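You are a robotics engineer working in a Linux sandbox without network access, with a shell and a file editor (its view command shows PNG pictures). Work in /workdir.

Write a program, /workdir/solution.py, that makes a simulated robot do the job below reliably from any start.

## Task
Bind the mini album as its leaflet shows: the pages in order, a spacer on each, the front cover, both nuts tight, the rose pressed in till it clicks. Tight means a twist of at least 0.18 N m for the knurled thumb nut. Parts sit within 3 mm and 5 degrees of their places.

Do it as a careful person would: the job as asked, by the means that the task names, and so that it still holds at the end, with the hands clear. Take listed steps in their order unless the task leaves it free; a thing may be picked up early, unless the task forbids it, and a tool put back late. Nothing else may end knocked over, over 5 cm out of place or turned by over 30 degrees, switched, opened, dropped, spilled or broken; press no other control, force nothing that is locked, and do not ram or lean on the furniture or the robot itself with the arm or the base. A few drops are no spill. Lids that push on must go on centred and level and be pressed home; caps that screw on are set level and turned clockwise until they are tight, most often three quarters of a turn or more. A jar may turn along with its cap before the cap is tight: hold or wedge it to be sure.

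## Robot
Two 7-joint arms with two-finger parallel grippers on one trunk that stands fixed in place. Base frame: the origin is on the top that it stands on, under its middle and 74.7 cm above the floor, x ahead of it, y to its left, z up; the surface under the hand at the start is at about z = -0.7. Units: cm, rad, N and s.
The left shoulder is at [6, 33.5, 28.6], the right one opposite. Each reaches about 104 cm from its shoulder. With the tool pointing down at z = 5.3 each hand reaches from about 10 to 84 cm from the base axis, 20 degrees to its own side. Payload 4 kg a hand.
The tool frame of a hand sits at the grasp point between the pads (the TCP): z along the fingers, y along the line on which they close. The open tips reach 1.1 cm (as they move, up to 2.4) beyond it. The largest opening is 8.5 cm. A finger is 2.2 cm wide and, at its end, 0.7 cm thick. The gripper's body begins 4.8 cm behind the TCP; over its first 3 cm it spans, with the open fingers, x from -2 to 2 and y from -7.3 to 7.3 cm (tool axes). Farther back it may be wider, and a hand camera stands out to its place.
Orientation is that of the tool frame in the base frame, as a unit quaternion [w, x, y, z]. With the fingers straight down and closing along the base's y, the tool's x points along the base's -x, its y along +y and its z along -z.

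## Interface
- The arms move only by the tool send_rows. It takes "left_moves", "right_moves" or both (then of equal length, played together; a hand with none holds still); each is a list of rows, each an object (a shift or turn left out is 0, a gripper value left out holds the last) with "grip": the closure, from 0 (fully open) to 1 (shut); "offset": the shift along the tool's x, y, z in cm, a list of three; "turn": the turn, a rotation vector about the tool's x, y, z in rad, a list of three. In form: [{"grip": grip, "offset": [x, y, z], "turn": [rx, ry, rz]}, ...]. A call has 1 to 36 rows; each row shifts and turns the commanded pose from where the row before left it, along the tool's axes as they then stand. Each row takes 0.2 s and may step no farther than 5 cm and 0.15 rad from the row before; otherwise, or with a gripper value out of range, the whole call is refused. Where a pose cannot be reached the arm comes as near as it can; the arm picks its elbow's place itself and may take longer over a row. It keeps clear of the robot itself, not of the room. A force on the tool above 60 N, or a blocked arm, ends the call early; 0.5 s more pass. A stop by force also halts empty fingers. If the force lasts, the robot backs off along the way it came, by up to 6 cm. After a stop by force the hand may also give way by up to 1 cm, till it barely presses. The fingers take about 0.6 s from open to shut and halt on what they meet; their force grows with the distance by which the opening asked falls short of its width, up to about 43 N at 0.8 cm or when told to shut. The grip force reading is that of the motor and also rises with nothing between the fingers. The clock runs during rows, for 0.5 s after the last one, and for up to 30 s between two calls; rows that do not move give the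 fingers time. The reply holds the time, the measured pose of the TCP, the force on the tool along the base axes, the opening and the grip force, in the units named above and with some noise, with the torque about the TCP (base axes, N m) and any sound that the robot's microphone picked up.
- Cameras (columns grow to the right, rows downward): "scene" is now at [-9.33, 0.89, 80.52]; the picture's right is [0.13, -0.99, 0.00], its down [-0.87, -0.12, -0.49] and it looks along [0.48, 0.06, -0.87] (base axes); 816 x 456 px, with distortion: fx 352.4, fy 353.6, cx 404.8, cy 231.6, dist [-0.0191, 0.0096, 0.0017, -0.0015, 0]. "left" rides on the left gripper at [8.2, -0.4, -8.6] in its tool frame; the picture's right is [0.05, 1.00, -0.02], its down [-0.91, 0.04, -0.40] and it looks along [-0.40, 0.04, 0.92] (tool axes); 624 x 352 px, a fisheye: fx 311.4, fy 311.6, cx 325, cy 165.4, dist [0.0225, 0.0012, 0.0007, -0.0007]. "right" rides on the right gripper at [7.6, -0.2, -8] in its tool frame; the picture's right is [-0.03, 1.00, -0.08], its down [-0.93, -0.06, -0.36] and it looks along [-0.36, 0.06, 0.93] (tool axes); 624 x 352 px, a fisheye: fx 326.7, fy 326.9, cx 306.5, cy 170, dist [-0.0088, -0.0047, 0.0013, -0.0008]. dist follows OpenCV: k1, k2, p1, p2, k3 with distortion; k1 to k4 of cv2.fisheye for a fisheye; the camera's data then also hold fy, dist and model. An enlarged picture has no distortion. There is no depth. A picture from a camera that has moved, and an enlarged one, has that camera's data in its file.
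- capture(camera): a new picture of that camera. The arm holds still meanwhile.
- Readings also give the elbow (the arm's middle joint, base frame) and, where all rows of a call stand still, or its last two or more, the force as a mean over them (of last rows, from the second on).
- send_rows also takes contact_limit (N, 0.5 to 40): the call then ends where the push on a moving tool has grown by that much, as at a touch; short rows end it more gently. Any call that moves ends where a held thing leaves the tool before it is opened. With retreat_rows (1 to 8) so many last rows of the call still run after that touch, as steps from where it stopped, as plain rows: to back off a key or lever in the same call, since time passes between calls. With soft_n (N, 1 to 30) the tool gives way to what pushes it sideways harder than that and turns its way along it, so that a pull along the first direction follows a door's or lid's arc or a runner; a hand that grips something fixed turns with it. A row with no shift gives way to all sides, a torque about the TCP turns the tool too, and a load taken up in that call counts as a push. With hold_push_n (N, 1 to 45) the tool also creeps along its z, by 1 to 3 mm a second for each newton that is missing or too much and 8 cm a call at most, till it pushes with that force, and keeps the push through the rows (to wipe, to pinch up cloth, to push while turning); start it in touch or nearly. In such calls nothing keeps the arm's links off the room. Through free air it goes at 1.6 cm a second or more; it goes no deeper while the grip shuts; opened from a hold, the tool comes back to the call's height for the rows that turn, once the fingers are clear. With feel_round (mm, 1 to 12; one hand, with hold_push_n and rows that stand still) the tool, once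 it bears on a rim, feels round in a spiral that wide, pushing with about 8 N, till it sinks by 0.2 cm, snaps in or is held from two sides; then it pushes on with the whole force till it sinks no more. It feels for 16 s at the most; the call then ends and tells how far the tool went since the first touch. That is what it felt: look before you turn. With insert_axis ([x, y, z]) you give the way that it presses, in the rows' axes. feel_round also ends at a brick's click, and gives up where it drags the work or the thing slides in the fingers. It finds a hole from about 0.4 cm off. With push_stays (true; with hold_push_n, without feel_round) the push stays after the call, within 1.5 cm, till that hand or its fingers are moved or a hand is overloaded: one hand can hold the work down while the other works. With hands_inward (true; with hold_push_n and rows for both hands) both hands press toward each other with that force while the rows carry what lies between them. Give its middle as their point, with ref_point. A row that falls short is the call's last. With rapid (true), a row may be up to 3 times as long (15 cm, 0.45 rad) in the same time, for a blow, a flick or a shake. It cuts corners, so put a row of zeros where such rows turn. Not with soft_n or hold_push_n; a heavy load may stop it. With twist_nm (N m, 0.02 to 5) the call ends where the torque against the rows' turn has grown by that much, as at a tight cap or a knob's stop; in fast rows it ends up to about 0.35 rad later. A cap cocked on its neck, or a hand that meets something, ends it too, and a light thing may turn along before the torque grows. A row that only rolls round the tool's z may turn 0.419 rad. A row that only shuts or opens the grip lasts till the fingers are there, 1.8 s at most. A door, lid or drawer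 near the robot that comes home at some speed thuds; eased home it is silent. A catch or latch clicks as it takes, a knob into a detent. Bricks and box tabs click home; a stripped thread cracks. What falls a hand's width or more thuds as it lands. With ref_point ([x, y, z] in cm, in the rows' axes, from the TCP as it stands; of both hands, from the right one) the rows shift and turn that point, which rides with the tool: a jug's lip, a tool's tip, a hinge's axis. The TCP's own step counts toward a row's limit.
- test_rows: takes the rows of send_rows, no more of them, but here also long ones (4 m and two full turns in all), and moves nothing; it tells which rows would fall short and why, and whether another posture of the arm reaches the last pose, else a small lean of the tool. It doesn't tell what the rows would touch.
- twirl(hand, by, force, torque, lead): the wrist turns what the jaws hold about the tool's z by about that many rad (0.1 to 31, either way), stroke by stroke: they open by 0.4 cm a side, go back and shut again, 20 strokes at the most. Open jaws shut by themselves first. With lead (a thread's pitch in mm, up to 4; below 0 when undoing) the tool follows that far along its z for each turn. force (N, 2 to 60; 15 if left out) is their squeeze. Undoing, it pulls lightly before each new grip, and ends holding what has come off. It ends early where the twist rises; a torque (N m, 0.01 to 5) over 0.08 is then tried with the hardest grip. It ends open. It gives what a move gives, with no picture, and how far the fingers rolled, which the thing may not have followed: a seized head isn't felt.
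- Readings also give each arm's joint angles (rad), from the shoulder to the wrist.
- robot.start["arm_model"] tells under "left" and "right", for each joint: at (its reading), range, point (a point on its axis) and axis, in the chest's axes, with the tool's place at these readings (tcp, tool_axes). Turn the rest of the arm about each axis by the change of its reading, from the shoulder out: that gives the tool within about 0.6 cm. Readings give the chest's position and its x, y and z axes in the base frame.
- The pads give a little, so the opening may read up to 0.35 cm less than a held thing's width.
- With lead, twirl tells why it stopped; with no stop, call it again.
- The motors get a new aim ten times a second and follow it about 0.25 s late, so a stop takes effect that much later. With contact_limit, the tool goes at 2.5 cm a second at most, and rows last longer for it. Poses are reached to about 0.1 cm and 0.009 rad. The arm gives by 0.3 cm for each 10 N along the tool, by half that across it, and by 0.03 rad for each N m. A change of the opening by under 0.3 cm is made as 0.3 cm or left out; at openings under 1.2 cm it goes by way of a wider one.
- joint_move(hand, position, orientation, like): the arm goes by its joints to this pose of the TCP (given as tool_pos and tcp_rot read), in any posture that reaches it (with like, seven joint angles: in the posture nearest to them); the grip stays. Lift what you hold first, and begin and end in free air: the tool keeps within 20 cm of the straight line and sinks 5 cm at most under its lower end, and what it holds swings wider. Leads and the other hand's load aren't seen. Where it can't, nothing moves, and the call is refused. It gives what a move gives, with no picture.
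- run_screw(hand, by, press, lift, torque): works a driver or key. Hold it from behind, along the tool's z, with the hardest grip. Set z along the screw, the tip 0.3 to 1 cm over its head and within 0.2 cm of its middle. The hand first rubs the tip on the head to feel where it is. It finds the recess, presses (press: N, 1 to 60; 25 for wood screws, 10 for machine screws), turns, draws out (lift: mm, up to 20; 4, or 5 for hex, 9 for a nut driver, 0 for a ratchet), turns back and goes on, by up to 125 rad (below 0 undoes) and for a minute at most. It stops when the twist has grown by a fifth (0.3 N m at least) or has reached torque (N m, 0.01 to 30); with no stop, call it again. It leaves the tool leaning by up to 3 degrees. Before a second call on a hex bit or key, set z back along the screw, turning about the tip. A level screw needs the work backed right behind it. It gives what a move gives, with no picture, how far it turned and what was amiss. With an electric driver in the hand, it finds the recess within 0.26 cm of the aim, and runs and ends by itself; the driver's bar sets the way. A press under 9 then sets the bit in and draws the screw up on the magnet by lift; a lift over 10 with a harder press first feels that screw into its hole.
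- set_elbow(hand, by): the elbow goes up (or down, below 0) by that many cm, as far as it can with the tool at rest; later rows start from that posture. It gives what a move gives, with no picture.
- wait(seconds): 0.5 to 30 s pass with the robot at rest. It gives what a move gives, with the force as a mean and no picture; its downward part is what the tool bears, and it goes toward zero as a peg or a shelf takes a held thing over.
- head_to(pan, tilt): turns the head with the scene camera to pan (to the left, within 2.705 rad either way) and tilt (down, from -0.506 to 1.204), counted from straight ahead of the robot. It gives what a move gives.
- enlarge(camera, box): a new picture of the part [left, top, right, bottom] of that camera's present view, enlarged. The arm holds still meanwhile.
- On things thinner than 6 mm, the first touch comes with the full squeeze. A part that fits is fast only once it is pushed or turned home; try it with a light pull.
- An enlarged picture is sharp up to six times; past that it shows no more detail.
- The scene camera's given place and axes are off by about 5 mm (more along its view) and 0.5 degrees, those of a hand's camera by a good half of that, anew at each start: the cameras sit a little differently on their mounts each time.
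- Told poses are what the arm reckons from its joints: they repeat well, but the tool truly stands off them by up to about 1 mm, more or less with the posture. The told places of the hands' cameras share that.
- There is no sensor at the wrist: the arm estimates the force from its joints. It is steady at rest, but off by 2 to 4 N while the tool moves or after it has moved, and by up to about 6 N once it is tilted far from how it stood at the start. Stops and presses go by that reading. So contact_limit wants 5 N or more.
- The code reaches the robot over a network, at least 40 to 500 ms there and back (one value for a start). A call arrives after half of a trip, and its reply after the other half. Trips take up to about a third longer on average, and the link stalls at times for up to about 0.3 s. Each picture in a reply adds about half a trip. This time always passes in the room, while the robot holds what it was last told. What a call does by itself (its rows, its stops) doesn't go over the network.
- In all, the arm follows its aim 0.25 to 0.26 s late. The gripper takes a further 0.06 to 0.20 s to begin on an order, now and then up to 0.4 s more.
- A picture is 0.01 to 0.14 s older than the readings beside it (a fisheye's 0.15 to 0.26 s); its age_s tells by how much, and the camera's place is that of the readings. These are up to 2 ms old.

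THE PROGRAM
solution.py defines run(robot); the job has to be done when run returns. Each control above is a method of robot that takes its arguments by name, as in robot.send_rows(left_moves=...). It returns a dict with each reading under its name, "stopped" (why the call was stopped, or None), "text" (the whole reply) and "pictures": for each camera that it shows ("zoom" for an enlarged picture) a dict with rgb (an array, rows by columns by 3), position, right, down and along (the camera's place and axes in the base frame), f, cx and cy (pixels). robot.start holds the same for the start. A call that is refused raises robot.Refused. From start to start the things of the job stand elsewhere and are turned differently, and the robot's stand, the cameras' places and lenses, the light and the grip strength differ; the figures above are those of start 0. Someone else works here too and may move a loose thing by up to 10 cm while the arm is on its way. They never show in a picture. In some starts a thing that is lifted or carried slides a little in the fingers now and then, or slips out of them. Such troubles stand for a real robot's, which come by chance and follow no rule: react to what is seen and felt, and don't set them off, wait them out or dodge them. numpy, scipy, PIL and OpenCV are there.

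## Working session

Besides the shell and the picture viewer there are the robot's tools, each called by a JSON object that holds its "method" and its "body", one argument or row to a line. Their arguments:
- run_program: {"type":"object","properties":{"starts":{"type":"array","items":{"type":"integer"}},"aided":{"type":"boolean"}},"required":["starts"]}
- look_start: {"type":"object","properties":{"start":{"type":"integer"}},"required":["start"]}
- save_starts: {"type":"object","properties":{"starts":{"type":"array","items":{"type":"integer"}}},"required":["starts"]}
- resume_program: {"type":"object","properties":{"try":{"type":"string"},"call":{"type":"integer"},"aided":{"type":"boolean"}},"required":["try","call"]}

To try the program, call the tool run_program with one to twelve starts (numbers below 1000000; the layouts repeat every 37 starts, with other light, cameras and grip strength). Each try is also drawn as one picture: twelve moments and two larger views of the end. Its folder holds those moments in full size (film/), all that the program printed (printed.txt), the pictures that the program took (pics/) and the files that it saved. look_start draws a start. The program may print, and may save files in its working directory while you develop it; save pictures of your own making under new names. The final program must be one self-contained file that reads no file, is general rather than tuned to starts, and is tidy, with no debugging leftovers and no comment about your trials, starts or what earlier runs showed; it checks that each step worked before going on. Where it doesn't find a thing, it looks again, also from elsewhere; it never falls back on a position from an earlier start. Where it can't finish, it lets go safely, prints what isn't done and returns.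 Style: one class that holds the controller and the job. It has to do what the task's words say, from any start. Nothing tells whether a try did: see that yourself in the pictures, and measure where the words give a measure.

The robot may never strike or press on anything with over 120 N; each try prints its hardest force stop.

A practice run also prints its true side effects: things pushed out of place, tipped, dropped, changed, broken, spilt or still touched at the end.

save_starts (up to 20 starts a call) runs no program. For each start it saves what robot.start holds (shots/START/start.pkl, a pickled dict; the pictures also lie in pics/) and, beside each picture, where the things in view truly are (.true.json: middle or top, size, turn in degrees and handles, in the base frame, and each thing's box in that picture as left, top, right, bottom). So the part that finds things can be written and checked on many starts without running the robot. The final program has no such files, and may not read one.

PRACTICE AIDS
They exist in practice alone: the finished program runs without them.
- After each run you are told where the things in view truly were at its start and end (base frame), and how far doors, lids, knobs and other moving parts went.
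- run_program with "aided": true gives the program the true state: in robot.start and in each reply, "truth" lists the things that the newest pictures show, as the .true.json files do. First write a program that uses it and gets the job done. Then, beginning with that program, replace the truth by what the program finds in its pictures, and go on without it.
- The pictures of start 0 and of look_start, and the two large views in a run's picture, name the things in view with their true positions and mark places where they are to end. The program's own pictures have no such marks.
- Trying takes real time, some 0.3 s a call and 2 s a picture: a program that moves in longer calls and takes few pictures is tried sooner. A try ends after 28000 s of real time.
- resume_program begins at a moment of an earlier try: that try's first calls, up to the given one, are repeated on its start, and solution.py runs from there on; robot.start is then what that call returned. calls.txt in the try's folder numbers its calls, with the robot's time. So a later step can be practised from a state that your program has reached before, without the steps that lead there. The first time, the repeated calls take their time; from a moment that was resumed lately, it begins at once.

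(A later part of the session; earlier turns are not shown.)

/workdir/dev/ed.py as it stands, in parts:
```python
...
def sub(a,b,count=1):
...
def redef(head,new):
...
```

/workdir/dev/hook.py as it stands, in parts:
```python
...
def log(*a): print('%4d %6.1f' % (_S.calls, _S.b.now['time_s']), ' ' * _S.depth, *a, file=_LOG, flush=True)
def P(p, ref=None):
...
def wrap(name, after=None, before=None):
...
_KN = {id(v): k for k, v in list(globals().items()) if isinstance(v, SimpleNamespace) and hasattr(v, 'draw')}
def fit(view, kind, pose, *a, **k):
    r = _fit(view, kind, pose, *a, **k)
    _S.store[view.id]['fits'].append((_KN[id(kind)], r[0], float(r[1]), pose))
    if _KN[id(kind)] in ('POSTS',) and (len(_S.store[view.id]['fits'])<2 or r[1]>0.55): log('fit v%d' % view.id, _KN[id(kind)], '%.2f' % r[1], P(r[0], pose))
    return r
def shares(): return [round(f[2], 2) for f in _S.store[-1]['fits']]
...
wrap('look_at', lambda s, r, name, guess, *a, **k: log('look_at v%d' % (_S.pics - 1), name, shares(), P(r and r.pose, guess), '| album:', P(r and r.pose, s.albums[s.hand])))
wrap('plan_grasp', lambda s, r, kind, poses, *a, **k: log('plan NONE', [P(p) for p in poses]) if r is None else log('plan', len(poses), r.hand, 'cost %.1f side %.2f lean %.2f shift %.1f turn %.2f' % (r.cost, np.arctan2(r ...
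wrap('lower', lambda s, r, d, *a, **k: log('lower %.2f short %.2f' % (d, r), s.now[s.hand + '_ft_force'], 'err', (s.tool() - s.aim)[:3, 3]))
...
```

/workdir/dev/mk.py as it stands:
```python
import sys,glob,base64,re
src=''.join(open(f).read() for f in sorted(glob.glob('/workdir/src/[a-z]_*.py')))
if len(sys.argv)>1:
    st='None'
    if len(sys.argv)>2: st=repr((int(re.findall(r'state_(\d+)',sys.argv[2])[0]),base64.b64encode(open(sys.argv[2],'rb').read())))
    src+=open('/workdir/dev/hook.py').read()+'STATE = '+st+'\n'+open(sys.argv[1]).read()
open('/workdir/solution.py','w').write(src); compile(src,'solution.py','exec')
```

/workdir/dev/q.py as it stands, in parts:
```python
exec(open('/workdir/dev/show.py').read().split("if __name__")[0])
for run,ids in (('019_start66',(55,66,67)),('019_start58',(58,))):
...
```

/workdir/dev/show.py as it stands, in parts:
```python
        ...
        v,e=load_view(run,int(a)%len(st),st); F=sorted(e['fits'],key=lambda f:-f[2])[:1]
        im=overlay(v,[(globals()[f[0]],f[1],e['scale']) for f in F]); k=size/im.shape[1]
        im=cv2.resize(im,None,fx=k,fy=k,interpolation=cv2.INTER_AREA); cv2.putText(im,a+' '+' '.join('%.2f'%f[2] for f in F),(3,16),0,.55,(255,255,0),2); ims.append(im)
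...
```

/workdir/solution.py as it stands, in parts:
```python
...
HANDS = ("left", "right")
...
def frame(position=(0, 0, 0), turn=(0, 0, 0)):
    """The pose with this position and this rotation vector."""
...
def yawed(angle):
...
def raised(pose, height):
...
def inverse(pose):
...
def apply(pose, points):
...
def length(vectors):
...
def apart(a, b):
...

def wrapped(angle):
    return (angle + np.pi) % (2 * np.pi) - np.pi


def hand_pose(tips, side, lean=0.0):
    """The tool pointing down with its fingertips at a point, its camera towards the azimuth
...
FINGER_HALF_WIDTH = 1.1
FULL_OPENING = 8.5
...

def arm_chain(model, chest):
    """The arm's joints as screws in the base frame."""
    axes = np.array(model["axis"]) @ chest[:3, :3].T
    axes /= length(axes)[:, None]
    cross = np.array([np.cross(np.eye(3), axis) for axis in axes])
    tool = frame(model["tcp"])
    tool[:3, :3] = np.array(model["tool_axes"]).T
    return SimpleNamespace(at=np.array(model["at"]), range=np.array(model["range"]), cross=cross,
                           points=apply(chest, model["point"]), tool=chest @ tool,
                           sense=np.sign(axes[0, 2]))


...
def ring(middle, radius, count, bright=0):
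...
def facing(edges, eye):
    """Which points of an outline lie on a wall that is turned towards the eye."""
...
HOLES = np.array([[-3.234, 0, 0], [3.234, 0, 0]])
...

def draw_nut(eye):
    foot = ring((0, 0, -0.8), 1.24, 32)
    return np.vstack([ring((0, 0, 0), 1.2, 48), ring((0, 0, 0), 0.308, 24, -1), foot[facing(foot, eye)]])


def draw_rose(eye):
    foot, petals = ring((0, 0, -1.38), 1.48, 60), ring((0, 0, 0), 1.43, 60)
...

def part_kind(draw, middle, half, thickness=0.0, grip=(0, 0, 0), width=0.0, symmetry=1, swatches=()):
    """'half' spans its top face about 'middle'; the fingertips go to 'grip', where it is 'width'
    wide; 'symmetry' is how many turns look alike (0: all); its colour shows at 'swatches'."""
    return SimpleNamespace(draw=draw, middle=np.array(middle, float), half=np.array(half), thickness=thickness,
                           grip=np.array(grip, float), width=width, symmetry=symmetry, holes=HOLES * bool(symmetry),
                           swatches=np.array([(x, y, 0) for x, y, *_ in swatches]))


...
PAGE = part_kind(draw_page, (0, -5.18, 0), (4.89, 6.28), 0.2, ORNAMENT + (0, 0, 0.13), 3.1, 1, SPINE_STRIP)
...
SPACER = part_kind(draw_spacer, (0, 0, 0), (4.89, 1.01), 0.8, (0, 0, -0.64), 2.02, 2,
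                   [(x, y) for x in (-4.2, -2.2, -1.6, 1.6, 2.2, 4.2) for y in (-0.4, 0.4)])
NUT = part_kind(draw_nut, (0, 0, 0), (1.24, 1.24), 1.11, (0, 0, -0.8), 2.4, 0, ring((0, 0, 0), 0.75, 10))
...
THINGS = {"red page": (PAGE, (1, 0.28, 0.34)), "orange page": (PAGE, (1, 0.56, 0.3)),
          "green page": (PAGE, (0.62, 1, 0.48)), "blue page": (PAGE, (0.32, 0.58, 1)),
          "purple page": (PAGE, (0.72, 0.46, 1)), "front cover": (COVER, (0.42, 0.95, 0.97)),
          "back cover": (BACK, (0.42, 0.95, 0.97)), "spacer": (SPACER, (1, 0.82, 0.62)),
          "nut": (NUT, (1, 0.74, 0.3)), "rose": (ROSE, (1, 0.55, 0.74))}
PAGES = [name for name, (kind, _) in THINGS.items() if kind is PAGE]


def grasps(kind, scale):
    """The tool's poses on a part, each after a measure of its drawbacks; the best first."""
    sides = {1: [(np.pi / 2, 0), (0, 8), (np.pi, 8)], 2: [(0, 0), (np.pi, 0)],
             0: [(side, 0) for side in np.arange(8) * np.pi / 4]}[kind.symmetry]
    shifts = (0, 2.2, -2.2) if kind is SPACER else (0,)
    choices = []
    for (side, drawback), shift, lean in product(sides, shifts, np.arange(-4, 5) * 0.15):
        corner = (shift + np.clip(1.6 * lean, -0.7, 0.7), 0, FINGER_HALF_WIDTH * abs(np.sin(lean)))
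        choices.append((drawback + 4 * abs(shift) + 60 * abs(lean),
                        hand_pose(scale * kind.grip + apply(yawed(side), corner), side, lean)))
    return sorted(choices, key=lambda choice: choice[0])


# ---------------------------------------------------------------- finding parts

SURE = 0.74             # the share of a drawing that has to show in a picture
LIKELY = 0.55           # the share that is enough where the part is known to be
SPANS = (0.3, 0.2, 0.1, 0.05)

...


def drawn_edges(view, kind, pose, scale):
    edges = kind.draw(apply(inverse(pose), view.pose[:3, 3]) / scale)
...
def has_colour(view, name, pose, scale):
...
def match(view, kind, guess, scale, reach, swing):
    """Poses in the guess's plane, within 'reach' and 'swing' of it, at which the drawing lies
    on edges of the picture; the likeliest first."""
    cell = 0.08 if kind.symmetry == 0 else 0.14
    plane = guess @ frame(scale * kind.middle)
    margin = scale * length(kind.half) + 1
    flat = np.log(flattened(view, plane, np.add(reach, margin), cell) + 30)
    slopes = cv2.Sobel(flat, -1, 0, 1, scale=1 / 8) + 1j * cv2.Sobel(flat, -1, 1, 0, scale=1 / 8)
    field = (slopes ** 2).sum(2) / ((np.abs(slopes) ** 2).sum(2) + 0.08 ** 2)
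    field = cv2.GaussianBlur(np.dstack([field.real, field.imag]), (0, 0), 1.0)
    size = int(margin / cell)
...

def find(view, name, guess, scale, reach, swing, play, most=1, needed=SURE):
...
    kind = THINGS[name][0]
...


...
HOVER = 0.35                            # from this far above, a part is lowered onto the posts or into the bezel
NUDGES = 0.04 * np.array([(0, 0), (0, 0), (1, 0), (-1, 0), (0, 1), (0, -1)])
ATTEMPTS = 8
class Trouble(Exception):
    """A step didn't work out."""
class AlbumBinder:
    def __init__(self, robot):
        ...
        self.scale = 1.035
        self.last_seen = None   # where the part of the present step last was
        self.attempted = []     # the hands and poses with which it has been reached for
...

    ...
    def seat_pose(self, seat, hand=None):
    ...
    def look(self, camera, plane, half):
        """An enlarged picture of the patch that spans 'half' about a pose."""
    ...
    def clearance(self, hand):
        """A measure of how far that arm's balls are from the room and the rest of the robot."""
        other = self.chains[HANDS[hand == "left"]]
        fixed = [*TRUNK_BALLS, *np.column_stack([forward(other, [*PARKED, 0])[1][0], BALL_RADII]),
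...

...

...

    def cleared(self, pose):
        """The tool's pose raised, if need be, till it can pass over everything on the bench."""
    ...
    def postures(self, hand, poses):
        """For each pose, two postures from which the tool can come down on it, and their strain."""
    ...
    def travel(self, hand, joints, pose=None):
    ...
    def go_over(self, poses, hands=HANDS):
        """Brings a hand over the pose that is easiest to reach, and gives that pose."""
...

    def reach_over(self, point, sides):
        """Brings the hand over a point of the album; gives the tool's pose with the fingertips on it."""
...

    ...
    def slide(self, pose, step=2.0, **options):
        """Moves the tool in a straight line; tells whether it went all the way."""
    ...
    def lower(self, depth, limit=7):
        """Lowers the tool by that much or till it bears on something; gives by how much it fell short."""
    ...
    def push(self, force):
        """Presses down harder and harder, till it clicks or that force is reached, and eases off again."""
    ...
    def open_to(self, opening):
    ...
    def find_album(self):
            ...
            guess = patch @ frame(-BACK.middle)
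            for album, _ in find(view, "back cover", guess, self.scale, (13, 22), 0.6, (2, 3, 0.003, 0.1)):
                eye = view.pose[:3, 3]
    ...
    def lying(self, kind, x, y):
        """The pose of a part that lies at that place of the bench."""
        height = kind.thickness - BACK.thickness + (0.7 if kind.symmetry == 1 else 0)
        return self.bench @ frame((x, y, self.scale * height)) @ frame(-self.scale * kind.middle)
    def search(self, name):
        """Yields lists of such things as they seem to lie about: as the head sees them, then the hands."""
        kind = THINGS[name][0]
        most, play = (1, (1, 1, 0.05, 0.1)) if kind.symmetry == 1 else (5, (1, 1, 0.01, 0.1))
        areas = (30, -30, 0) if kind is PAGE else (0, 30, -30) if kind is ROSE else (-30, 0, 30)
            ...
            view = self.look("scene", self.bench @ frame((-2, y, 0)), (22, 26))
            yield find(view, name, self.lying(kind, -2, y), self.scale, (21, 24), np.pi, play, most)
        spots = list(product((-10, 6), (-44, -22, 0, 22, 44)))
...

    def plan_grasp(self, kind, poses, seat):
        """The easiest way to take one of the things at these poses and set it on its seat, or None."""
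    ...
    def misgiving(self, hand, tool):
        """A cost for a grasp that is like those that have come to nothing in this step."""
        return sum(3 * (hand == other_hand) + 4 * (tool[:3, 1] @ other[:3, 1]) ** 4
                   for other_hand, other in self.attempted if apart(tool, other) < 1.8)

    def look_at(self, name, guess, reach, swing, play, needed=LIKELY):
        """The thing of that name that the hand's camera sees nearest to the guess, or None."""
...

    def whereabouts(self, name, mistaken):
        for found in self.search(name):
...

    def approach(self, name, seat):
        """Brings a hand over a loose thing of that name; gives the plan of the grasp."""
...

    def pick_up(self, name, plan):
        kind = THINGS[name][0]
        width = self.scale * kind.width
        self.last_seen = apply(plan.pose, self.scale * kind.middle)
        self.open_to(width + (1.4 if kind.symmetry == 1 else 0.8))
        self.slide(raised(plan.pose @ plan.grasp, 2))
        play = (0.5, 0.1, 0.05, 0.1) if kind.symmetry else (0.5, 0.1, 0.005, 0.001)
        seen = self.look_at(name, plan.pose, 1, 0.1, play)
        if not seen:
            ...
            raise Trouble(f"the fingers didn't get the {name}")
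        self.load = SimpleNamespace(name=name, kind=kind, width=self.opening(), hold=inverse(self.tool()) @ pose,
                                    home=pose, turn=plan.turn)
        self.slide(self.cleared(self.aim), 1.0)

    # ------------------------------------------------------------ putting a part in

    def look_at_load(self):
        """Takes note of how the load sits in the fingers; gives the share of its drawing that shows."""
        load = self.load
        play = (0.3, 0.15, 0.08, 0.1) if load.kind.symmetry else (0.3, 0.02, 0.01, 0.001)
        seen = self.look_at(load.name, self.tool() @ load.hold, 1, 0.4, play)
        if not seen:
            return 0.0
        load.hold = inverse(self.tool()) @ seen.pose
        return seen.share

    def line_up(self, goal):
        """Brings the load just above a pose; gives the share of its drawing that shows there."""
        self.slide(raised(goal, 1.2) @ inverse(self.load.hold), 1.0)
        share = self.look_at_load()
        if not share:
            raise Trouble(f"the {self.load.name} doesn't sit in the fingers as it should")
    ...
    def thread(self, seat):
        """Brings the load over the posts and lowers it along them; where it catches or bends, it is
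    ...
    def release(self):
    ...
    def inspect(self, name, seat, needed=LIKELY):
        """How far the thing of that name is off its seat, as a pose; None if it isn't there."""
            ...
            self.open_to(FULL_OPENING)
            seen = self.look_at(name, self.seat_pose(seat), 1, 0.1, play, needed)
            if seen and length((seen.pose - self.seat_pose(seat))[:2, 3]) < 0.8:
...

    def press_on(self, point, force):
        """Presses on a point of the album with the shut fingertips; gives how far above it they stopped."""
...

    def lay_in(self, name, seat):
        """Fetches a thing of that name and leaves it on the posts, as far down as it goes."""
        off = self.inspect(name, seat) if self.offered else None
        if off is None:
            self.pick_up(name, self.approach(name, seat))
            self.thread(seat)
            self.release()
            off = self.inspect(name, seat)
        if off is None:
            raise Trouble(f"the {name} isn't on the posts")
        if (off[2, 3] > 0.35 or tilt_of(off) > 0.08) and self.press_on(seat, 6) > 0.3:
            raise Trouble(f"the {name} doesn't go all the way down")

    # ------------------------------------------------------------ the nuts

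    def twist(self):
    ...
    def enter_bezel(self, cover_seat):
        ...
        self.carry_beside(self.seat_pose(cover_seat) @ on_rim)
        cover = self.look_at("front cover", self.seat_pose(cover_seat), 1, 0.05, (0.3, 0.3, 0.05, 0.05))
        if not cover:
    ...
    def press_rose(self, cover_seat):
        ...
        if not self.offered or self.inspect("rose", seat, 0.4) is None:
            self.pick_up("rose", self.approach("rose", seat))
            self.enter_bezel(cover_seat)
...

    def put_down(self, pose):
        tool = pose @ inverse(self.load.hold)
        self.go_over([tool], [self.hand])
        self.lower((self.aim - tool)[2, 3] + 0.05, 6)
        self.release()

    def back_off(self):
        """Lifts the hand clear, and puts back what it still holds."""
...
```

```bash
cd /workdir && python3 - <<'E'
exec(open('dev/ed.py').read())
# ---- drawings and kinds
redef("def draw_nut(eye)", '''
def draw_nut(eye):
    face, far, bore, bright = (0, -0.8, 0, -1) if eye[2] > -0.4 else (-0.8, 0, -1.11, 1)
    rim = ring((0, 0, far), 1.24, 32)
    return np.vstack([ring((0, 0, face), 1.2, 48), ring((0, 0, bore), 0.308, 24, bright), rim[facing(rim, eye)]])
''')
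redef("def part_kind(", '''
def part_kind(draw, middle, half, thickness=0.0, grip=(0, 0, 0), width=0.0, symmetry=1, swatches=(), tipped=False):
    """'half' spans its top face about 'middle'; the fingertips go to 'grip', where it is 'width'
    wide; 'symmetry' is how many turns look alike (0: all); its colour shows at 'swatches'."""
    return SimpleNamespace(draw=draw, middle=np.array(middle, float), half=np.array(half), thickness=thickness,
                           grip=np.array(grip, float), width=width, symmetry=symmetry, holes=HOLES * bool(symmetry),
                           swatches=np.array([(*swatch, 0)[:3] for swatch in swatches]), tipped=tipped,
                           card=min(half) > 4, round=max(half) < 2)


def tipped_kinds(kind, wall, crown):
    """The kinds of a round part that lies upside down and on its side. Its wall is 'wall' high,
    and 'crown' stands out above its top face."""
    def lying_at(pose, grip_x, symmetry, swatches):
        def draw(eye):
            edges = kind.draw(apply(inverse(pose), eye))
            return np.hstack([apply(pose, edges[:, :3]), edges[:, 3:6] @ pose[:3, :3].T, edges[:, 6:]])

        return part_kind(draw, (0, 0, 0), kind.half, kind.thickness, (grip_x, 0, 0.12 - kind.thickness), kind.width,
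                         symmetry, apply(pose, swatches[:, :3]), True)

    radius = kind.width / 2
    on_top = ring((0, 0, -wall / 2), radius, 30)
    return (lying_at(frame((0, 0, crown - kind.thickness), (0, np.pi, 0)), 0, 0, ring((0, 0, -wall), 0.9, 10)),
            lying_at(frame((-wall / 2, 0, radius - kind.thickness), (0, -np.pi / 2, 0)), -0.45, 1,
                     on_top[on_top[:, 0] > 0.75 * radius]))
''')
sub('''PAGES = [name for name, (kind, _) in THINGS.items() if kind is PAGE]
''','''PAGES = [name for name, (kind, _) in THINGS.items() if kind is PAGE]
FACES = [("nut", "upturned nut", "nut on its side"), ("rose", "upturned rose", "rose on its side")]
for (upright, *tipped), measures in zip(FACES, [(0.8, 0), (1.38, 0.4)]):
    THINGS.update((name, (kind, THINGS[upright][1])) for name, kind in zip(tipped, tipped_kinds(THINGS[upright][0], *measures)))
''')
redef("def grasps(", '''
def grasps(kind, scale):
    """Ways to hold a part, the best first: a measure of its drawbacks, the tool's pose on the part, and the
    tool's pose on the place where it lets go. Between the two, a tipped part makes a quarter turn."""
    def pose(side, lean, shift=0):
        corner = (shift + np.clip(1.6 * lean, -0.7, 0.7), 0, FINGER_HALF_WIDTH * abs(np.sin(lean)))
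        return hand_pose(scale * kind.grip + apply(yawed(side), corner), side, lean)

    all_round = np.arange(8) * np.pi / 4
    if kind.tipped and kind.symmetry:
        choices = [(drawback, pose(np.pi * (lean < 0), lean), pose(0, 1.0 if lean < 0 else -0.57))
                   for lean, drawback in ((1.0, 0), (-0.57, 0), (0.75, 4), (-0.3, 4), (-0.05, 30))]
    elif kind.tipped:
        choices = [(drawback, pose(side, lean), pose(0, 0.43 - lean))
                   for side, (lean, drawback) in product(all_round, ((1.0, 0), (-0.57, 25)))]
    else:
        sides = {1: [(np.pi / 2, 0), (0, 8), (np.pi, 8)], 2: [(0, 0), (np.pi, 0)],
                 0: [(side, 0) for side in all_round]}[kind.symmetry]
        shifts = (0, 2.2, -2.2) if kind is SPACER else (0,)
        choices = [(drawback + 4 * abs(shift) + 60 * abs(lean), *[pose(side, lean, shift)] * 2)
                   for (side, drawback), shift, lean in product(sides, shifts, np.arange(-4, 5) * 0.15)]
    return sorted(choices, key=lambda choice: choice[0])
''')
# ---- finding
sub('Sighting = namedtuple("Sighting", "pose share")','Sighting = namedtuple("Sighting", "pose share name", defaults=[None])')
sub("cell = 0.08 if kind.symmetry == 0 else 0.14","cell = 0.08 if kind.round else 0.14")
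redef("def find(view, name", '''
def distinct(sightings):
    """The first one of the sightings at each place."""
    kept = []
    for seen in sightings:
        if all(apart(seen.pose, other.pose) > 1.8 for other in kept):
            kept.append(seen)
    return kept


def find(view, name, guess, scale, reach, swing, play, most=1, needed=SURE):
    """The things of that name that the picture shows near the guess; the surest first."""
    kind = THINGS[name][0]
    likely = (pose for pose in match(view, kind, guess, scale, reach, swing) if has_colour(view, name, pose, scale))
    fits = [fit(view, kind, pose, scale, play) for pose in islice(likely, 2 * most + 1)]
    if kind.card and all(seen.share < 0.85 for seen in fits):
        fits += [fit(view, kind, seen.pose, scale, play, (0.8, 0.6, 0.4, *SPANS)) for seen in fits]
    fits.sort(key=lambda seen: -seen.share)
    return distinct(seen._replace(name=name) for seen in fits if seen.share >= needed)[:most]


def find_on_any_face(view, name, guess, scale, reach, swing, play, most):
    """Like find, but also gives those that lie on another face than the name says."""
    names = next((names for names in FACES if name in names), [name])
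    found = [seen for other in names
             for seen in find(view, other, guess, scale, reach, swing if other == name else np.pi, play, most)]
    return distinct(sorted(found, key=lambda seen: 0.06 * (seen.name != name) - seen.share))
''')
sub("for album, _ in find(","for album, *_ in find(")
sub("(0.7 if kind.symmetry == 1 else 0)","(0.7 if kind.card else 0)")
sub("(1, (1, 1, 0.05, 0.1)) if kind.symmetry == 1 else","(1, (1, 1, 0.05, 0.1)) if kind.card else")
sub("yield find(view, name, self.lying(","yield find_on_any_face(view, name, self.lying(",2)
redef("def plan_grasp(self", '''
    def plan_grasp(self, sightings, seat):
        """The easiest way to take one of these things and set it on its seat, or to turn it over; or None."""
        name, poses = sightings[0].name, [seen.pose for seen in sightings]
        kind = THINGS[name][0]
        count = 8 if kind.tipped else 4 if kind is NUT else max(1, kind.symmetry)
        turns = np.arange(count) * 2 * np.pi / count
        ways = np.array([apart(pose, self.bench) for pose in poses])
        best = SimpleNamespace(cost=np.inf)
        for (drawback, grasp, parting), hand in product(grasps(kind, self.scale), HANDS):
            if drawback > best.cost:
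                break
            place = poses[0] if kind.tipped else self.seat_pose(seat, hand)
            goals = [place @ yawed(turn) @ parting for turn in turns]
            joints, strain = self.postures(hand, [pose @ grasp for pose in poses] + goals)
            picks, places = np.split(joints.reshape(-1, 7), [2 * len(poses)])
            pick_cost, place_cost = np.split(strain.ravel(), [2 * len(poses)])
            pick_cost += np.repeat([self.misgiving(hand, pose @ grasp) for pose in poses], 2)
            pick_cost += np.repeat(0.5 * (ways - ways.min()), 2) + np.abs(picks - self.joints(hand)).max(1)
            cost = drawback + pick_cost[:, None] + place_cost + 2 * np.abs(picks[:, None] - places).max(2)
            i, j = np.unravel_index(cost.argmin(), cost.shape)
            if cost[i, j] < best.cost:
                best = SimpleNamespace(cost=cost[i, j], name=name, hand=hand, grasp=grasp, pose=poses[i // 2],
                                       joints=picks[i], turn=turns[j // 2], goal=goals[j // 2])
        return best if np.isfinite(best.cost) else None
''')
redef("def look_at(self", '''
    def look_at(self, name, guess, swing, play, needed=LIKELY):
        """The thing of that name if the hand's camera sees it at about that pose, else None."""
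        kind = THINGS[name][0]
        view = self.look(self.hand, guess @ frame(self.scale * kind.middle), self.scale * kind.half + 1)
        return next(iter(find(view, name, guess, self.scale, 1, swing, play, 1, needed)), None)

    def look_around(self, name, guess):
        """The thing of that name, on any face, that the hand's camera sees nearest to the guess, or None."""
        kind = THINGS[name][0]
        view = self.look(self.hand, guess @ frame(self.scale * kind.middle), self.scale * kind.half + 3)
        play = (1, 1, 0.005 if kind.round else 0.05, 0.1)
        found = find_on_any_face(view, name, guess, self.scale, 3, np.pi if kind.round else 0.2, play, 2 - kind.card)
        return min(found, key=lambda seen: apart(seen.pose, guess), default=None)
''')
sub("self.look_at(name, plan.pose, 1, 0.1, play)","self.look_at(name, plan.pose, 0.1, play)")
sub("self.tool() @ load.hold, 1, 0.4, play)","self.tool() @ load.hold, 0.4, play)")
sub("self.seat_pose(seat), 1, 0.1, play, needed)","self.seat_pose(seat), 0.1, play, needed)")
sub("self.seat_pose(cover_seat), 1, 0.05, (","self.seat_pose(cover_seat), 0.05, (")
redef("def whereabouts(self", '''
    def whereabouts(self, name, ruled_out):
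        """Sightings of such things away from the places ruled out: the upright ones, else one that isn't."""
        for found in self.search(name):
            found = [seen for seen in found if not over_any(seen.pose, ruled_out)]
            if found:
                return [seen for seen in found if seen.name == name] or found[:1]
        raise Trouble(f"no {name} is to be seen within reach")
''')
redef("def approach(self", '''
    def approach(self, name, seat, seen):
        """Brings a hand over a thing of that name that isn't yet in the album; gives the plan of the grasp."""
        in_album = [self.seat_pose(place) for other, place in self.laid if other == name]
        mistaken = []
        for _ in range(10):
            sightings = [seen] if seen else self.whereabouts(name, in_album + mistaken)
            plan, seen = self.plan_grasp(sightings, seat), None
            if plan is None:
                mistaken += [sighting.pose for sighting in sightings]
                continue
            self.attempted.append((plan.hand, plan.pose @ plan.grasp))
            self.travel(plan.hand, plan.joints, self.cleared(plan.pose @ plan.grasp))
            self.open_to(FULL_OPENING)
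            seen = self.look_around(plan.name, plan.pose)
            if not seen or over_any(seen.pose, in_album):
                mistaken.append(plan.pose)
                seen = None
            elif seen.name == plan.name and apart(seen.pose, plan.pose) < 2 and seen.pose[:3, 0] @ plan.pose[:3, 0] > 0.9:
                plan.pose = seen.pose
                return plan
        raise Trouble(f"the {name} isn't where it was seen")
''')
sub('''def wrapped(angle):''','''def over_any(pose, others):
    return any(length((pose - other)[:2, 3]) < 1.5 for other in others)


def wrapped(angle):''')
sub('''    def pick_up(self, name, plan):
        kind = THINGS[name][0]
''','''    def pick_up(self, plan):
        name, kind = plan.name, THINGS[plan.name][0]
''')
sub("(1.4 if kind.symmetry == 1 else 0.8)","(1.4 if kind.card else 0.8)")
sub("play = (0.5, 0.1, 0.05, 0.1) if kind.symmetry else (0.5, 0.1, 0.005, 0.001)","play = (0.5, 0.1, 0.005 if kind.round else 0.05, 0.1 if kind.symmetry else 0.001)")
sub('''hold=inverse(self.tool()) @ pose,
                                    home=pose, turn=plan.turn)
        self.slide(self.cleared(self.aim), 1.0)
''','''hold=inverse(self.tool()) @ pose,
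                                    home=self.aim, turn=plan.turn)
        self.slide(self.cleared(self.aim), 1.0)

    def put_down(self, tool):
        self.go_over([tool], [self.hand])
        self.lower((self.aim - tool)[2, 3] + 0.05, 6)
        self.release()

    def fetch(self, name, seat, seen=None):
        """Picks up a thing of that name; one that lies on another face is first turned over, a quarter at a time."""
        for _ in range(6):
            plan = self.approach(name, seat, seen)
            self.pick_up(plan)
            if plan.name == name:
                return
            self.put_down(plan.goal)
            self.open_to(FULL_OPENING)
            seen = self.look_around(name, plan.pose)
        raise Trouble(f"the {name} doesn't come to lie the right way up")
''')
sub('''    def put_down(self, pose):
        tool = pose @ inverse(self.load.hold)
        self.go_over([tool], [self.hand])
        self.lower((self.aim - tool)[2, 3] + 0.05, 6)
        self.release()

''','')
redef("def lay_in(self", '''
    def lay_in(self, name, seat):
        """Fetches a thing of that name and leaves it on the posts, as far down as it goes."""
        off = self.inspect(name, seat) if self.offered else None
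        if off is None or off[2, 3] > HANGING:
            self.fetch(name, seat, None if off is None else Sighting(self.seat_pose(seat) @ off, 1, name))
            self.thread(seat)
            self.release()
            off = self.inspect(name, seat)
        if off is None:
            raise Trouble(f"the {name} isn't on the posts")
        if off[2, 3] > HANGING and self.press_on(seat, 6, 2.5 * NUDGES[2:]) > 0.2:
            raise Trouble(f"the {name} doesn't go all the way down")
        self.laid.append((name, seat))
''')
redef("def press_on(self", '''
    def press_on(self, point, force, rubs=()):
        """Presses on a point of the album with the shut fingertips; gives how far above it they stopped."""
        pose = self.reach_over(point, (0, np.pi))
        self.open_to(0)
        self.lower((self.aim - pose)[2, 3] + 0.5)
        pressed = raised(self.aim, -0.15)
        for rub in rubs:
            self.slide(frame((*rub, 0)) @ pressed, 0.1)
        self.push(force)
        height = (self.aim - pose)[2, 3]
        self.slide(self.cleared(raised(self.aim, 3)))
        return height
''')
sub('''self.pick_up("rose", self.approach("rose", seat))''','''self.fetch("rose", seat)''')
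sub("NUDGES = 0.04","HANGING = 0.27                          # a part that is seen this far above its seat may have caught on a post\nNUDGES = 0.04")
sub('''        self.last_seen = None   # where''','''        self.laid = []          # the names and seats of the parts that are in the album
        self.last_seen = None   # where''')
redef("def reach_over(self", '''
    def reach_over(self, point, sides, hand=None):
        """Brings a hand, if it can the one at work, over a point of the album; gives the tool's pose on that point."""
        hand = hand or self.hand or HANDS[1]
        for hand in (hand, other_hand(hand)):
            poses = [self.seat_pose(point, hand) @ hand_pose((0, 0, 0), side) for side in sides]
            if np.isfinite(self.postures(hand, poses)[1]).any():
                break
        return self.go_over(poses, [hand])
''')
sub('HANDS[hand == "left"]','other_hand(hand)')
sub('''def arm_chain(''','''def other_hand(hand):
    return HANDS[hand == "left"]


def arm_chain(''')
sub('''        return sum(3 * (hand == other_hand) + 4 * (tool[:3, 1] @ other[:3, 1]) ** 4
                   for other_hand, other in self.attempted if apart(tool, other) < 1.8)''','''        return sum(3 * (hand == hand_before) + 4 * (tool[:3, 1] @ before[:3, 1]) ** 4
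                   for hand_before, before in self.attempted if apart(tool, before) < 1.8)''')
h=open('dev/hook.py').read()
h=h.replace("""wrap('plan_grasp', lambda s, r, kind, poses, *a, **k: log('plan NONE', [P(p) for p in poses]) if r is None else log('plan', len(poses), r.hand,""","""wrap('look_around', lambda s, r, name, guess: log('look_at v%d' % (_S.pics - 1), r.name if r else name, shares(), P(r and r.pose, guess), '| album:', P(r and r.pose, s.albums[s.hand]), 'MOVED face' if r and r.name != name else ''))
wrap('plan_grasp', lambda s, r, poses, *a, **k: log('plan NONE', [(p.name, P(p.pose)) for p in poses]) if r is None else log('plan', len(poses), 'FORCED turn of ' + r.name if THINGS[r.name][0].tipped else '', r.hand,""").replace("r.grasp[0,3]-s.scale*kind.grip[0]","r.grasp[0,3]-s.scale*THINGS[r.name][0].grip[0]")
h=h.replace("def fit(view, kind, pose, *a, **k):","_KN.update({id(THINGS[n][0]): n for f in FACES for n in f[1:]})\ndef fit(view, kind, pose, *a, **k):")
open('dev/hook.py','w').write(h)
s=open('dev/show.py').read().replace("globals()[f[0]]","(THINGS[f[0]][0] if f[0] in THINGS else globals()[f[0]])"); open('dev/show.py','w').write(s)
E
python3 dev/mk.py && awk 'length>120{print FNR": "$0}' solution.py; cat dev/k1.py | head -40
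```

```text
425:     THINGS.update((name, (kind, THINGS[upright][1])) for name, kind in zip(tipped, tipped_kinds(THINGS[upright][0], *measures)))
1048:             elif seen.name == plan.name and apart(seen.pose, plan.pose) < 2 and seen.pose[:3, 0] @ plan.pose[:3, 0] > 0.9:
import sys,time; sys.path.insert(0,'dev')
from cam import *
exec(open('src/a_geom.py').read()+open('src/b_arm.py').read())
d=start(0)
chest=frame(d['chest position']); chest[:3,:3]=np.array(d['chest axes']).T
np.set_printoptions(precision=2,suppress=True,linewidth=150)
for h,q,p in [('left',[0.644, 0.695, -0.813, 1.691, 0.586, 1.019, 1.637],[24.95,-8.93,13.9]),('right',[-0.337, 0.654, -0.419, 2.407, 0.197, 0.703, 2.719],[17.03,-31.02,6.05])]:
    ch=arm_chain(d['arm_model'][h],chest)
    T,B=forward(ch,q); print(T[0],p,B[0,2])
    for side in (0,1.57,3.14,-1.57):
      for lean in (0,0.4):
        P=hand_pose([33,5,3],side,lean); g=first_guesses(ch,P)
        t=time.time(); J,c=solve_postures(ch,[P,P],g,lambda b:np.full(b.shape[:2],10.))
        print(side,lean,np.array(g[0]),J[0],c,round(time.time()-t,3))
```

```bash
cd /workdir && wc -l src/*.py && cat src/a_*.py src/b_*.py
```

```text
   84 src/a_geom.py
  114 src/b_arm.py
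   73 src/c_see.py
  179 src/d_draw.py
  187 src/e_find.py
  712 src/f_job.py
 1349 total
"""Binds the mini album: pages and spacers on the posts, front cover, two nuts, the rose.

Units are cm, rad, N and s. Poses are 4x4 matrices in the robot's base frame.
"""
import re
from collections import namedtuple
from itertools import combinations, islice, product
from types import SimpleNamespace

import cv2
import numpy as np
from scipy.optimize import least_squares
from scipy.spatial.distance import cdist
from scipy.spatial.transform import Rotation

HANDS = ("left", "right")


# ---------------------------------------------------------------- poses

def frame(position=(0, 0, 0), turn=(0, 0, 0)):
    """The pose with this position and this rotation vector."""
    pose = np.eye(4)
    pose[:3, :3] = cv2.Rodrigues(np.array(turn, float))[0]
    pose[:3, 3] = position
    return pose


def yawed(angle):
    return frame(turn=(0, 0, angle))


def raised(pose, height):
    return frame((0, 0, height)) @ pose


def inverse(pose):
    return np.linalg.inv(pose)


def apply(pose, points):
    return np.asarray(points, float) @ pose[:3, :3].T + pose[:3, 3]


def turn_of(pose):
    return Rotation.from_matrix(pose[:3, :3]).as_rotvec()


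def yaw_of(pose):
    return np.arctan2(pose[1, 0] - pose[0, 1], pose[0, 0] + pose[1, 1])


def tilt_of(pose):
    return np.arccos(np.clip(pose[2, 2], -1, 1))


def levelled(pose, point=(0, 0, 0)):
    """The pose with its tilt taken out, about a point of its own."""
    return frame(apply(pose, point), (0, 0, yaw_of(pose))) @ frame(-np.array(point))


def length(vectors):
    return np.linalg.norm(vectors, axis=-1)


def apart(a, b):
    return length(a[:3, 3] - b[:3, 3])


def over_any(pose, others):
    return any(length((pose - other)[:2, 3]) < 1.5 for other in others)


def wrapped(angle):
    return (angle + np.pi) % (2 * np.pi) - np.pi


def hand_pose(tips, side, lean=0.0):
    """The tool pointing down with its fingertips at a point, its camera towards the azimuth
    'side', and leaning away from that side about the line on which the fingers close."""
    return (frame(tips, (0, 0, side)) @ frame(turn=(0, -lean, 0)) @ frame(turn=(np.pi, 0, 0))
            @ frame((0, 0, -FINGERTIP)))


def rows_of(shifts, turns):
    """Rows in the controller's own steps, rounded so that no error adds up."""
    shifts, turns = (np.diff(np.cumsum(steps, 0).round(digits), axis=0, prepend=0).round(digits).tolist()
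                     for steps, digits in ((shifts, 2), (turns, 3)))
    return [{"offset": shift, "turn": turn} for shift, turn in zip(shifts, turns)]


def grip_row(opening):
    return {"grip": float(np.clip(1 - opening / FULL_OPENING, 0, 1))}


# ---------------------------------------------------------------- the arms

FINGERTIP = 2.38        # how far the nearly shut fingertips reach beyond the TCP
FINGER_HALF_WIDTH = 1.1
FULL_OPENING = 8.5
WRIST = 30.95           # from the wrist joint to the TCP
HAND_BALLS = np.array([[0, 0, -23, 4.8], [0, 0, -15, 5.0], [5, 0, -16, 4.5], [0, 0, -9, 4.3],
                       [8, 0, -9, 3.3], [0, 0, -5.5, 2.3], [0, 3.5, -4.5, 2.8], [0, -3.5, -4.5, 2.8]])
BALL_RADII = np.concatenate([[6.0, 6.0, 6.5, 5.5, 5.0, 5.5], HAND_BALLS[:, 3]])
TRUNK_BALLS = np.array([[-2, 0, z, 7.0] for z in range(5, 90, 10)])


def other_hand(hand):
    return HANDS[hand == "left"]


def arm_chain(model, chest):
    """The arm's joints as screws in the base frame."""
    axes = np.array(model["axis"]) @ chest[:3, :3].T
    axes /= length(axes)[:, None]
    cross = np.array([np.cross(np.eye(3), axis) for axis in axes])
    tool = frame(model["tcp"])
    tool[:3, :3] = np.array(model["tool_axes"]).T
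    return SimpleNamespace(at=np.array(model["at"]), range=np.array(model["range"]), cross=cross,
                           points=apply(chest, model["point"]), tool=chest @ tool,
                           sense=np.sign(axes[0, 2]))


def forward(chain, joints):
    """For rows of joint angles: the tool's poses and the middles of the balls that cover the arm."""
    angles = np.atleast_2d(joints) - chain.at
    moved = np.tile(np.eye(4), (len(angles), 1, 1))
    points = []
    for point, cross, angle in zip(chain.points, chain.cross, angles.T[:, :, None, None]):
        points.append(moved[:, :3, :3] @ point + moved[:, :3, 3])
        step = np.tile(np.eye(4), (len(angles), 1, 1))
        step[:, :3, :3] += np.sin(angle) * cross + (1 - np.cos(angle)) * (cross @ cross)
        step[:, :3, 3] = point - step[:, :3, :3] @ point
        moved = moved @ step
    tools = moved @ chain.tool
    shoulder, elbow, wrist = points[1], points[3], points[5]
    links = ([shoulder + share * (elbow - shoulder) for share in (0.5, 0.75, 1)]
             + [elbow + share * (wrist - elbow) for share in (0.35, 0.7, 1)])
    hand = HAND_BALLS[:, :3] @ tools[:, :3, :3].transpose(0, 2, 1) + tools[:, None, :3, 3]
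    return tools, np.concatenate([np.stack(links, 1), hand], 1)


def joint_room(chain, joints):
    return np.minimum(joints - chain.range[:, 0], chain.range[:, 1] - joints)


def first_guesses(chain, pose):
    """Two rough elbow-up postures for a pose, with the last joint wound either way."""
    shoulder, elbow, wrist = chain.points[[1, 3, 5]]
    upper, fore = length(elbow - shoulder), length(wrist - elbow)
    reach = pose[:3, 3] - WRIST * pose[:3, 2] - shoulder
    span = np.clip(length(reach), 25, upper + fore - 1)
    azimuth = np.arctan2(reach[1], reach[0])
    bend = np.arccos((span ** 2 - upper ** 2 - fore ** 2) / (2 * upper * fore))
    stoop = (np.arctan2(length(reach[:2]), reach[2])
             - np.arctan2(fore * np.sin(bend), upper + fore * np.cos(bend)))
    pitch = np.arctan2(pose[:2, 2] @ [np.cos(azimuth), np.sin(azimuth)], pose[2, 2]) % (2 * np.pi)
    roll = chain.sense * wrapped(np.arctan2(pose[1, 0], pose[0, 0]) - azimuth)
    guesses = []
    for wound in (roll, roll - np.copysign(2 * np.pi, roll)):
        last = np.clip(wound, -2.7, 2.7)
        spill = np.clip(wound - last, -0.8, 0.8)
        guesses.append([chain.sense * azimuth - spill, stoop, -spill, bend, spill / 2,
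                        pitch - stoop - bend, last])
    return guesses


def solve_postures(chain, poses, seeds, clearance, rounds=30):
    """Joint angles for each pose that keep off the joints' ends and the surroundings.

    Gives the angles and how strained each posture is: infinite where it can't be taken."""
    poses, seeds = np.array(poses), np.array(seeds, float)
    wanted_room = np.array([0.4, 0.3, 0.4, 0.05, 0.4, 0.15, 0.4])
    nudges = np.vstack([np.zeros(7), 1e-4 * np.eye(7)])

    def misfit(joints, targets):
        tools, balls = forward(chain, joints)
        turn = 0.5 * np.cross(tools[:, :3, :3], targets[:, :3, :3], axis=1).sum(2)
        gaps = clearance(balls)
        return np.hstack([10 * (tools[:, :3, 3] - targets[:, :3, 3]), 300 * turn,
                          8 * np.maximum(0, wanted_room - joint_room(chain, joints)),
                          0.6 * np.maximum(0, 4 - gaps), 0.5 * joints[:, [2, 4]]]), tools, gaps

    joints = seeds.copy()
    for _ in range(rounds):
        errors = misfit((joints[:, None] + nudges).reshape(-1, 7), np.repeat(poses, 8, 0))[0]
        errors = errors.reshape(len(joints), 8, -1)
        slopes = (errors[:, 1:] - errors[:, :1]) / 1e-4
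        step = np.linalg.solve(slopes @ slopes.transpose(0, 2, 1) + 4 * np.eye(7),
                               slopes @ errors[:, 0, :, None])[..., 0]
        joints -= step / np.maximum(1, np.abs(step).max(1, keepdims=True) / 0.3)
    errors, tools, gaps = misfit(joints, poses)
    sound = ((np.abs(tools - poses)[:, :3, 3].max(1) < 0.15)
             & (np.abs(tools - poses)[:, :3, :3].max((1, 2)) < 0.02)
             & (joint_room(chain, joints).min(1) > 0.03) & (gaps.min(1) > 0.5))
    return joints, np.where(sound, (errors[:, 6:] ** 2).sum(1), np.inf)
```

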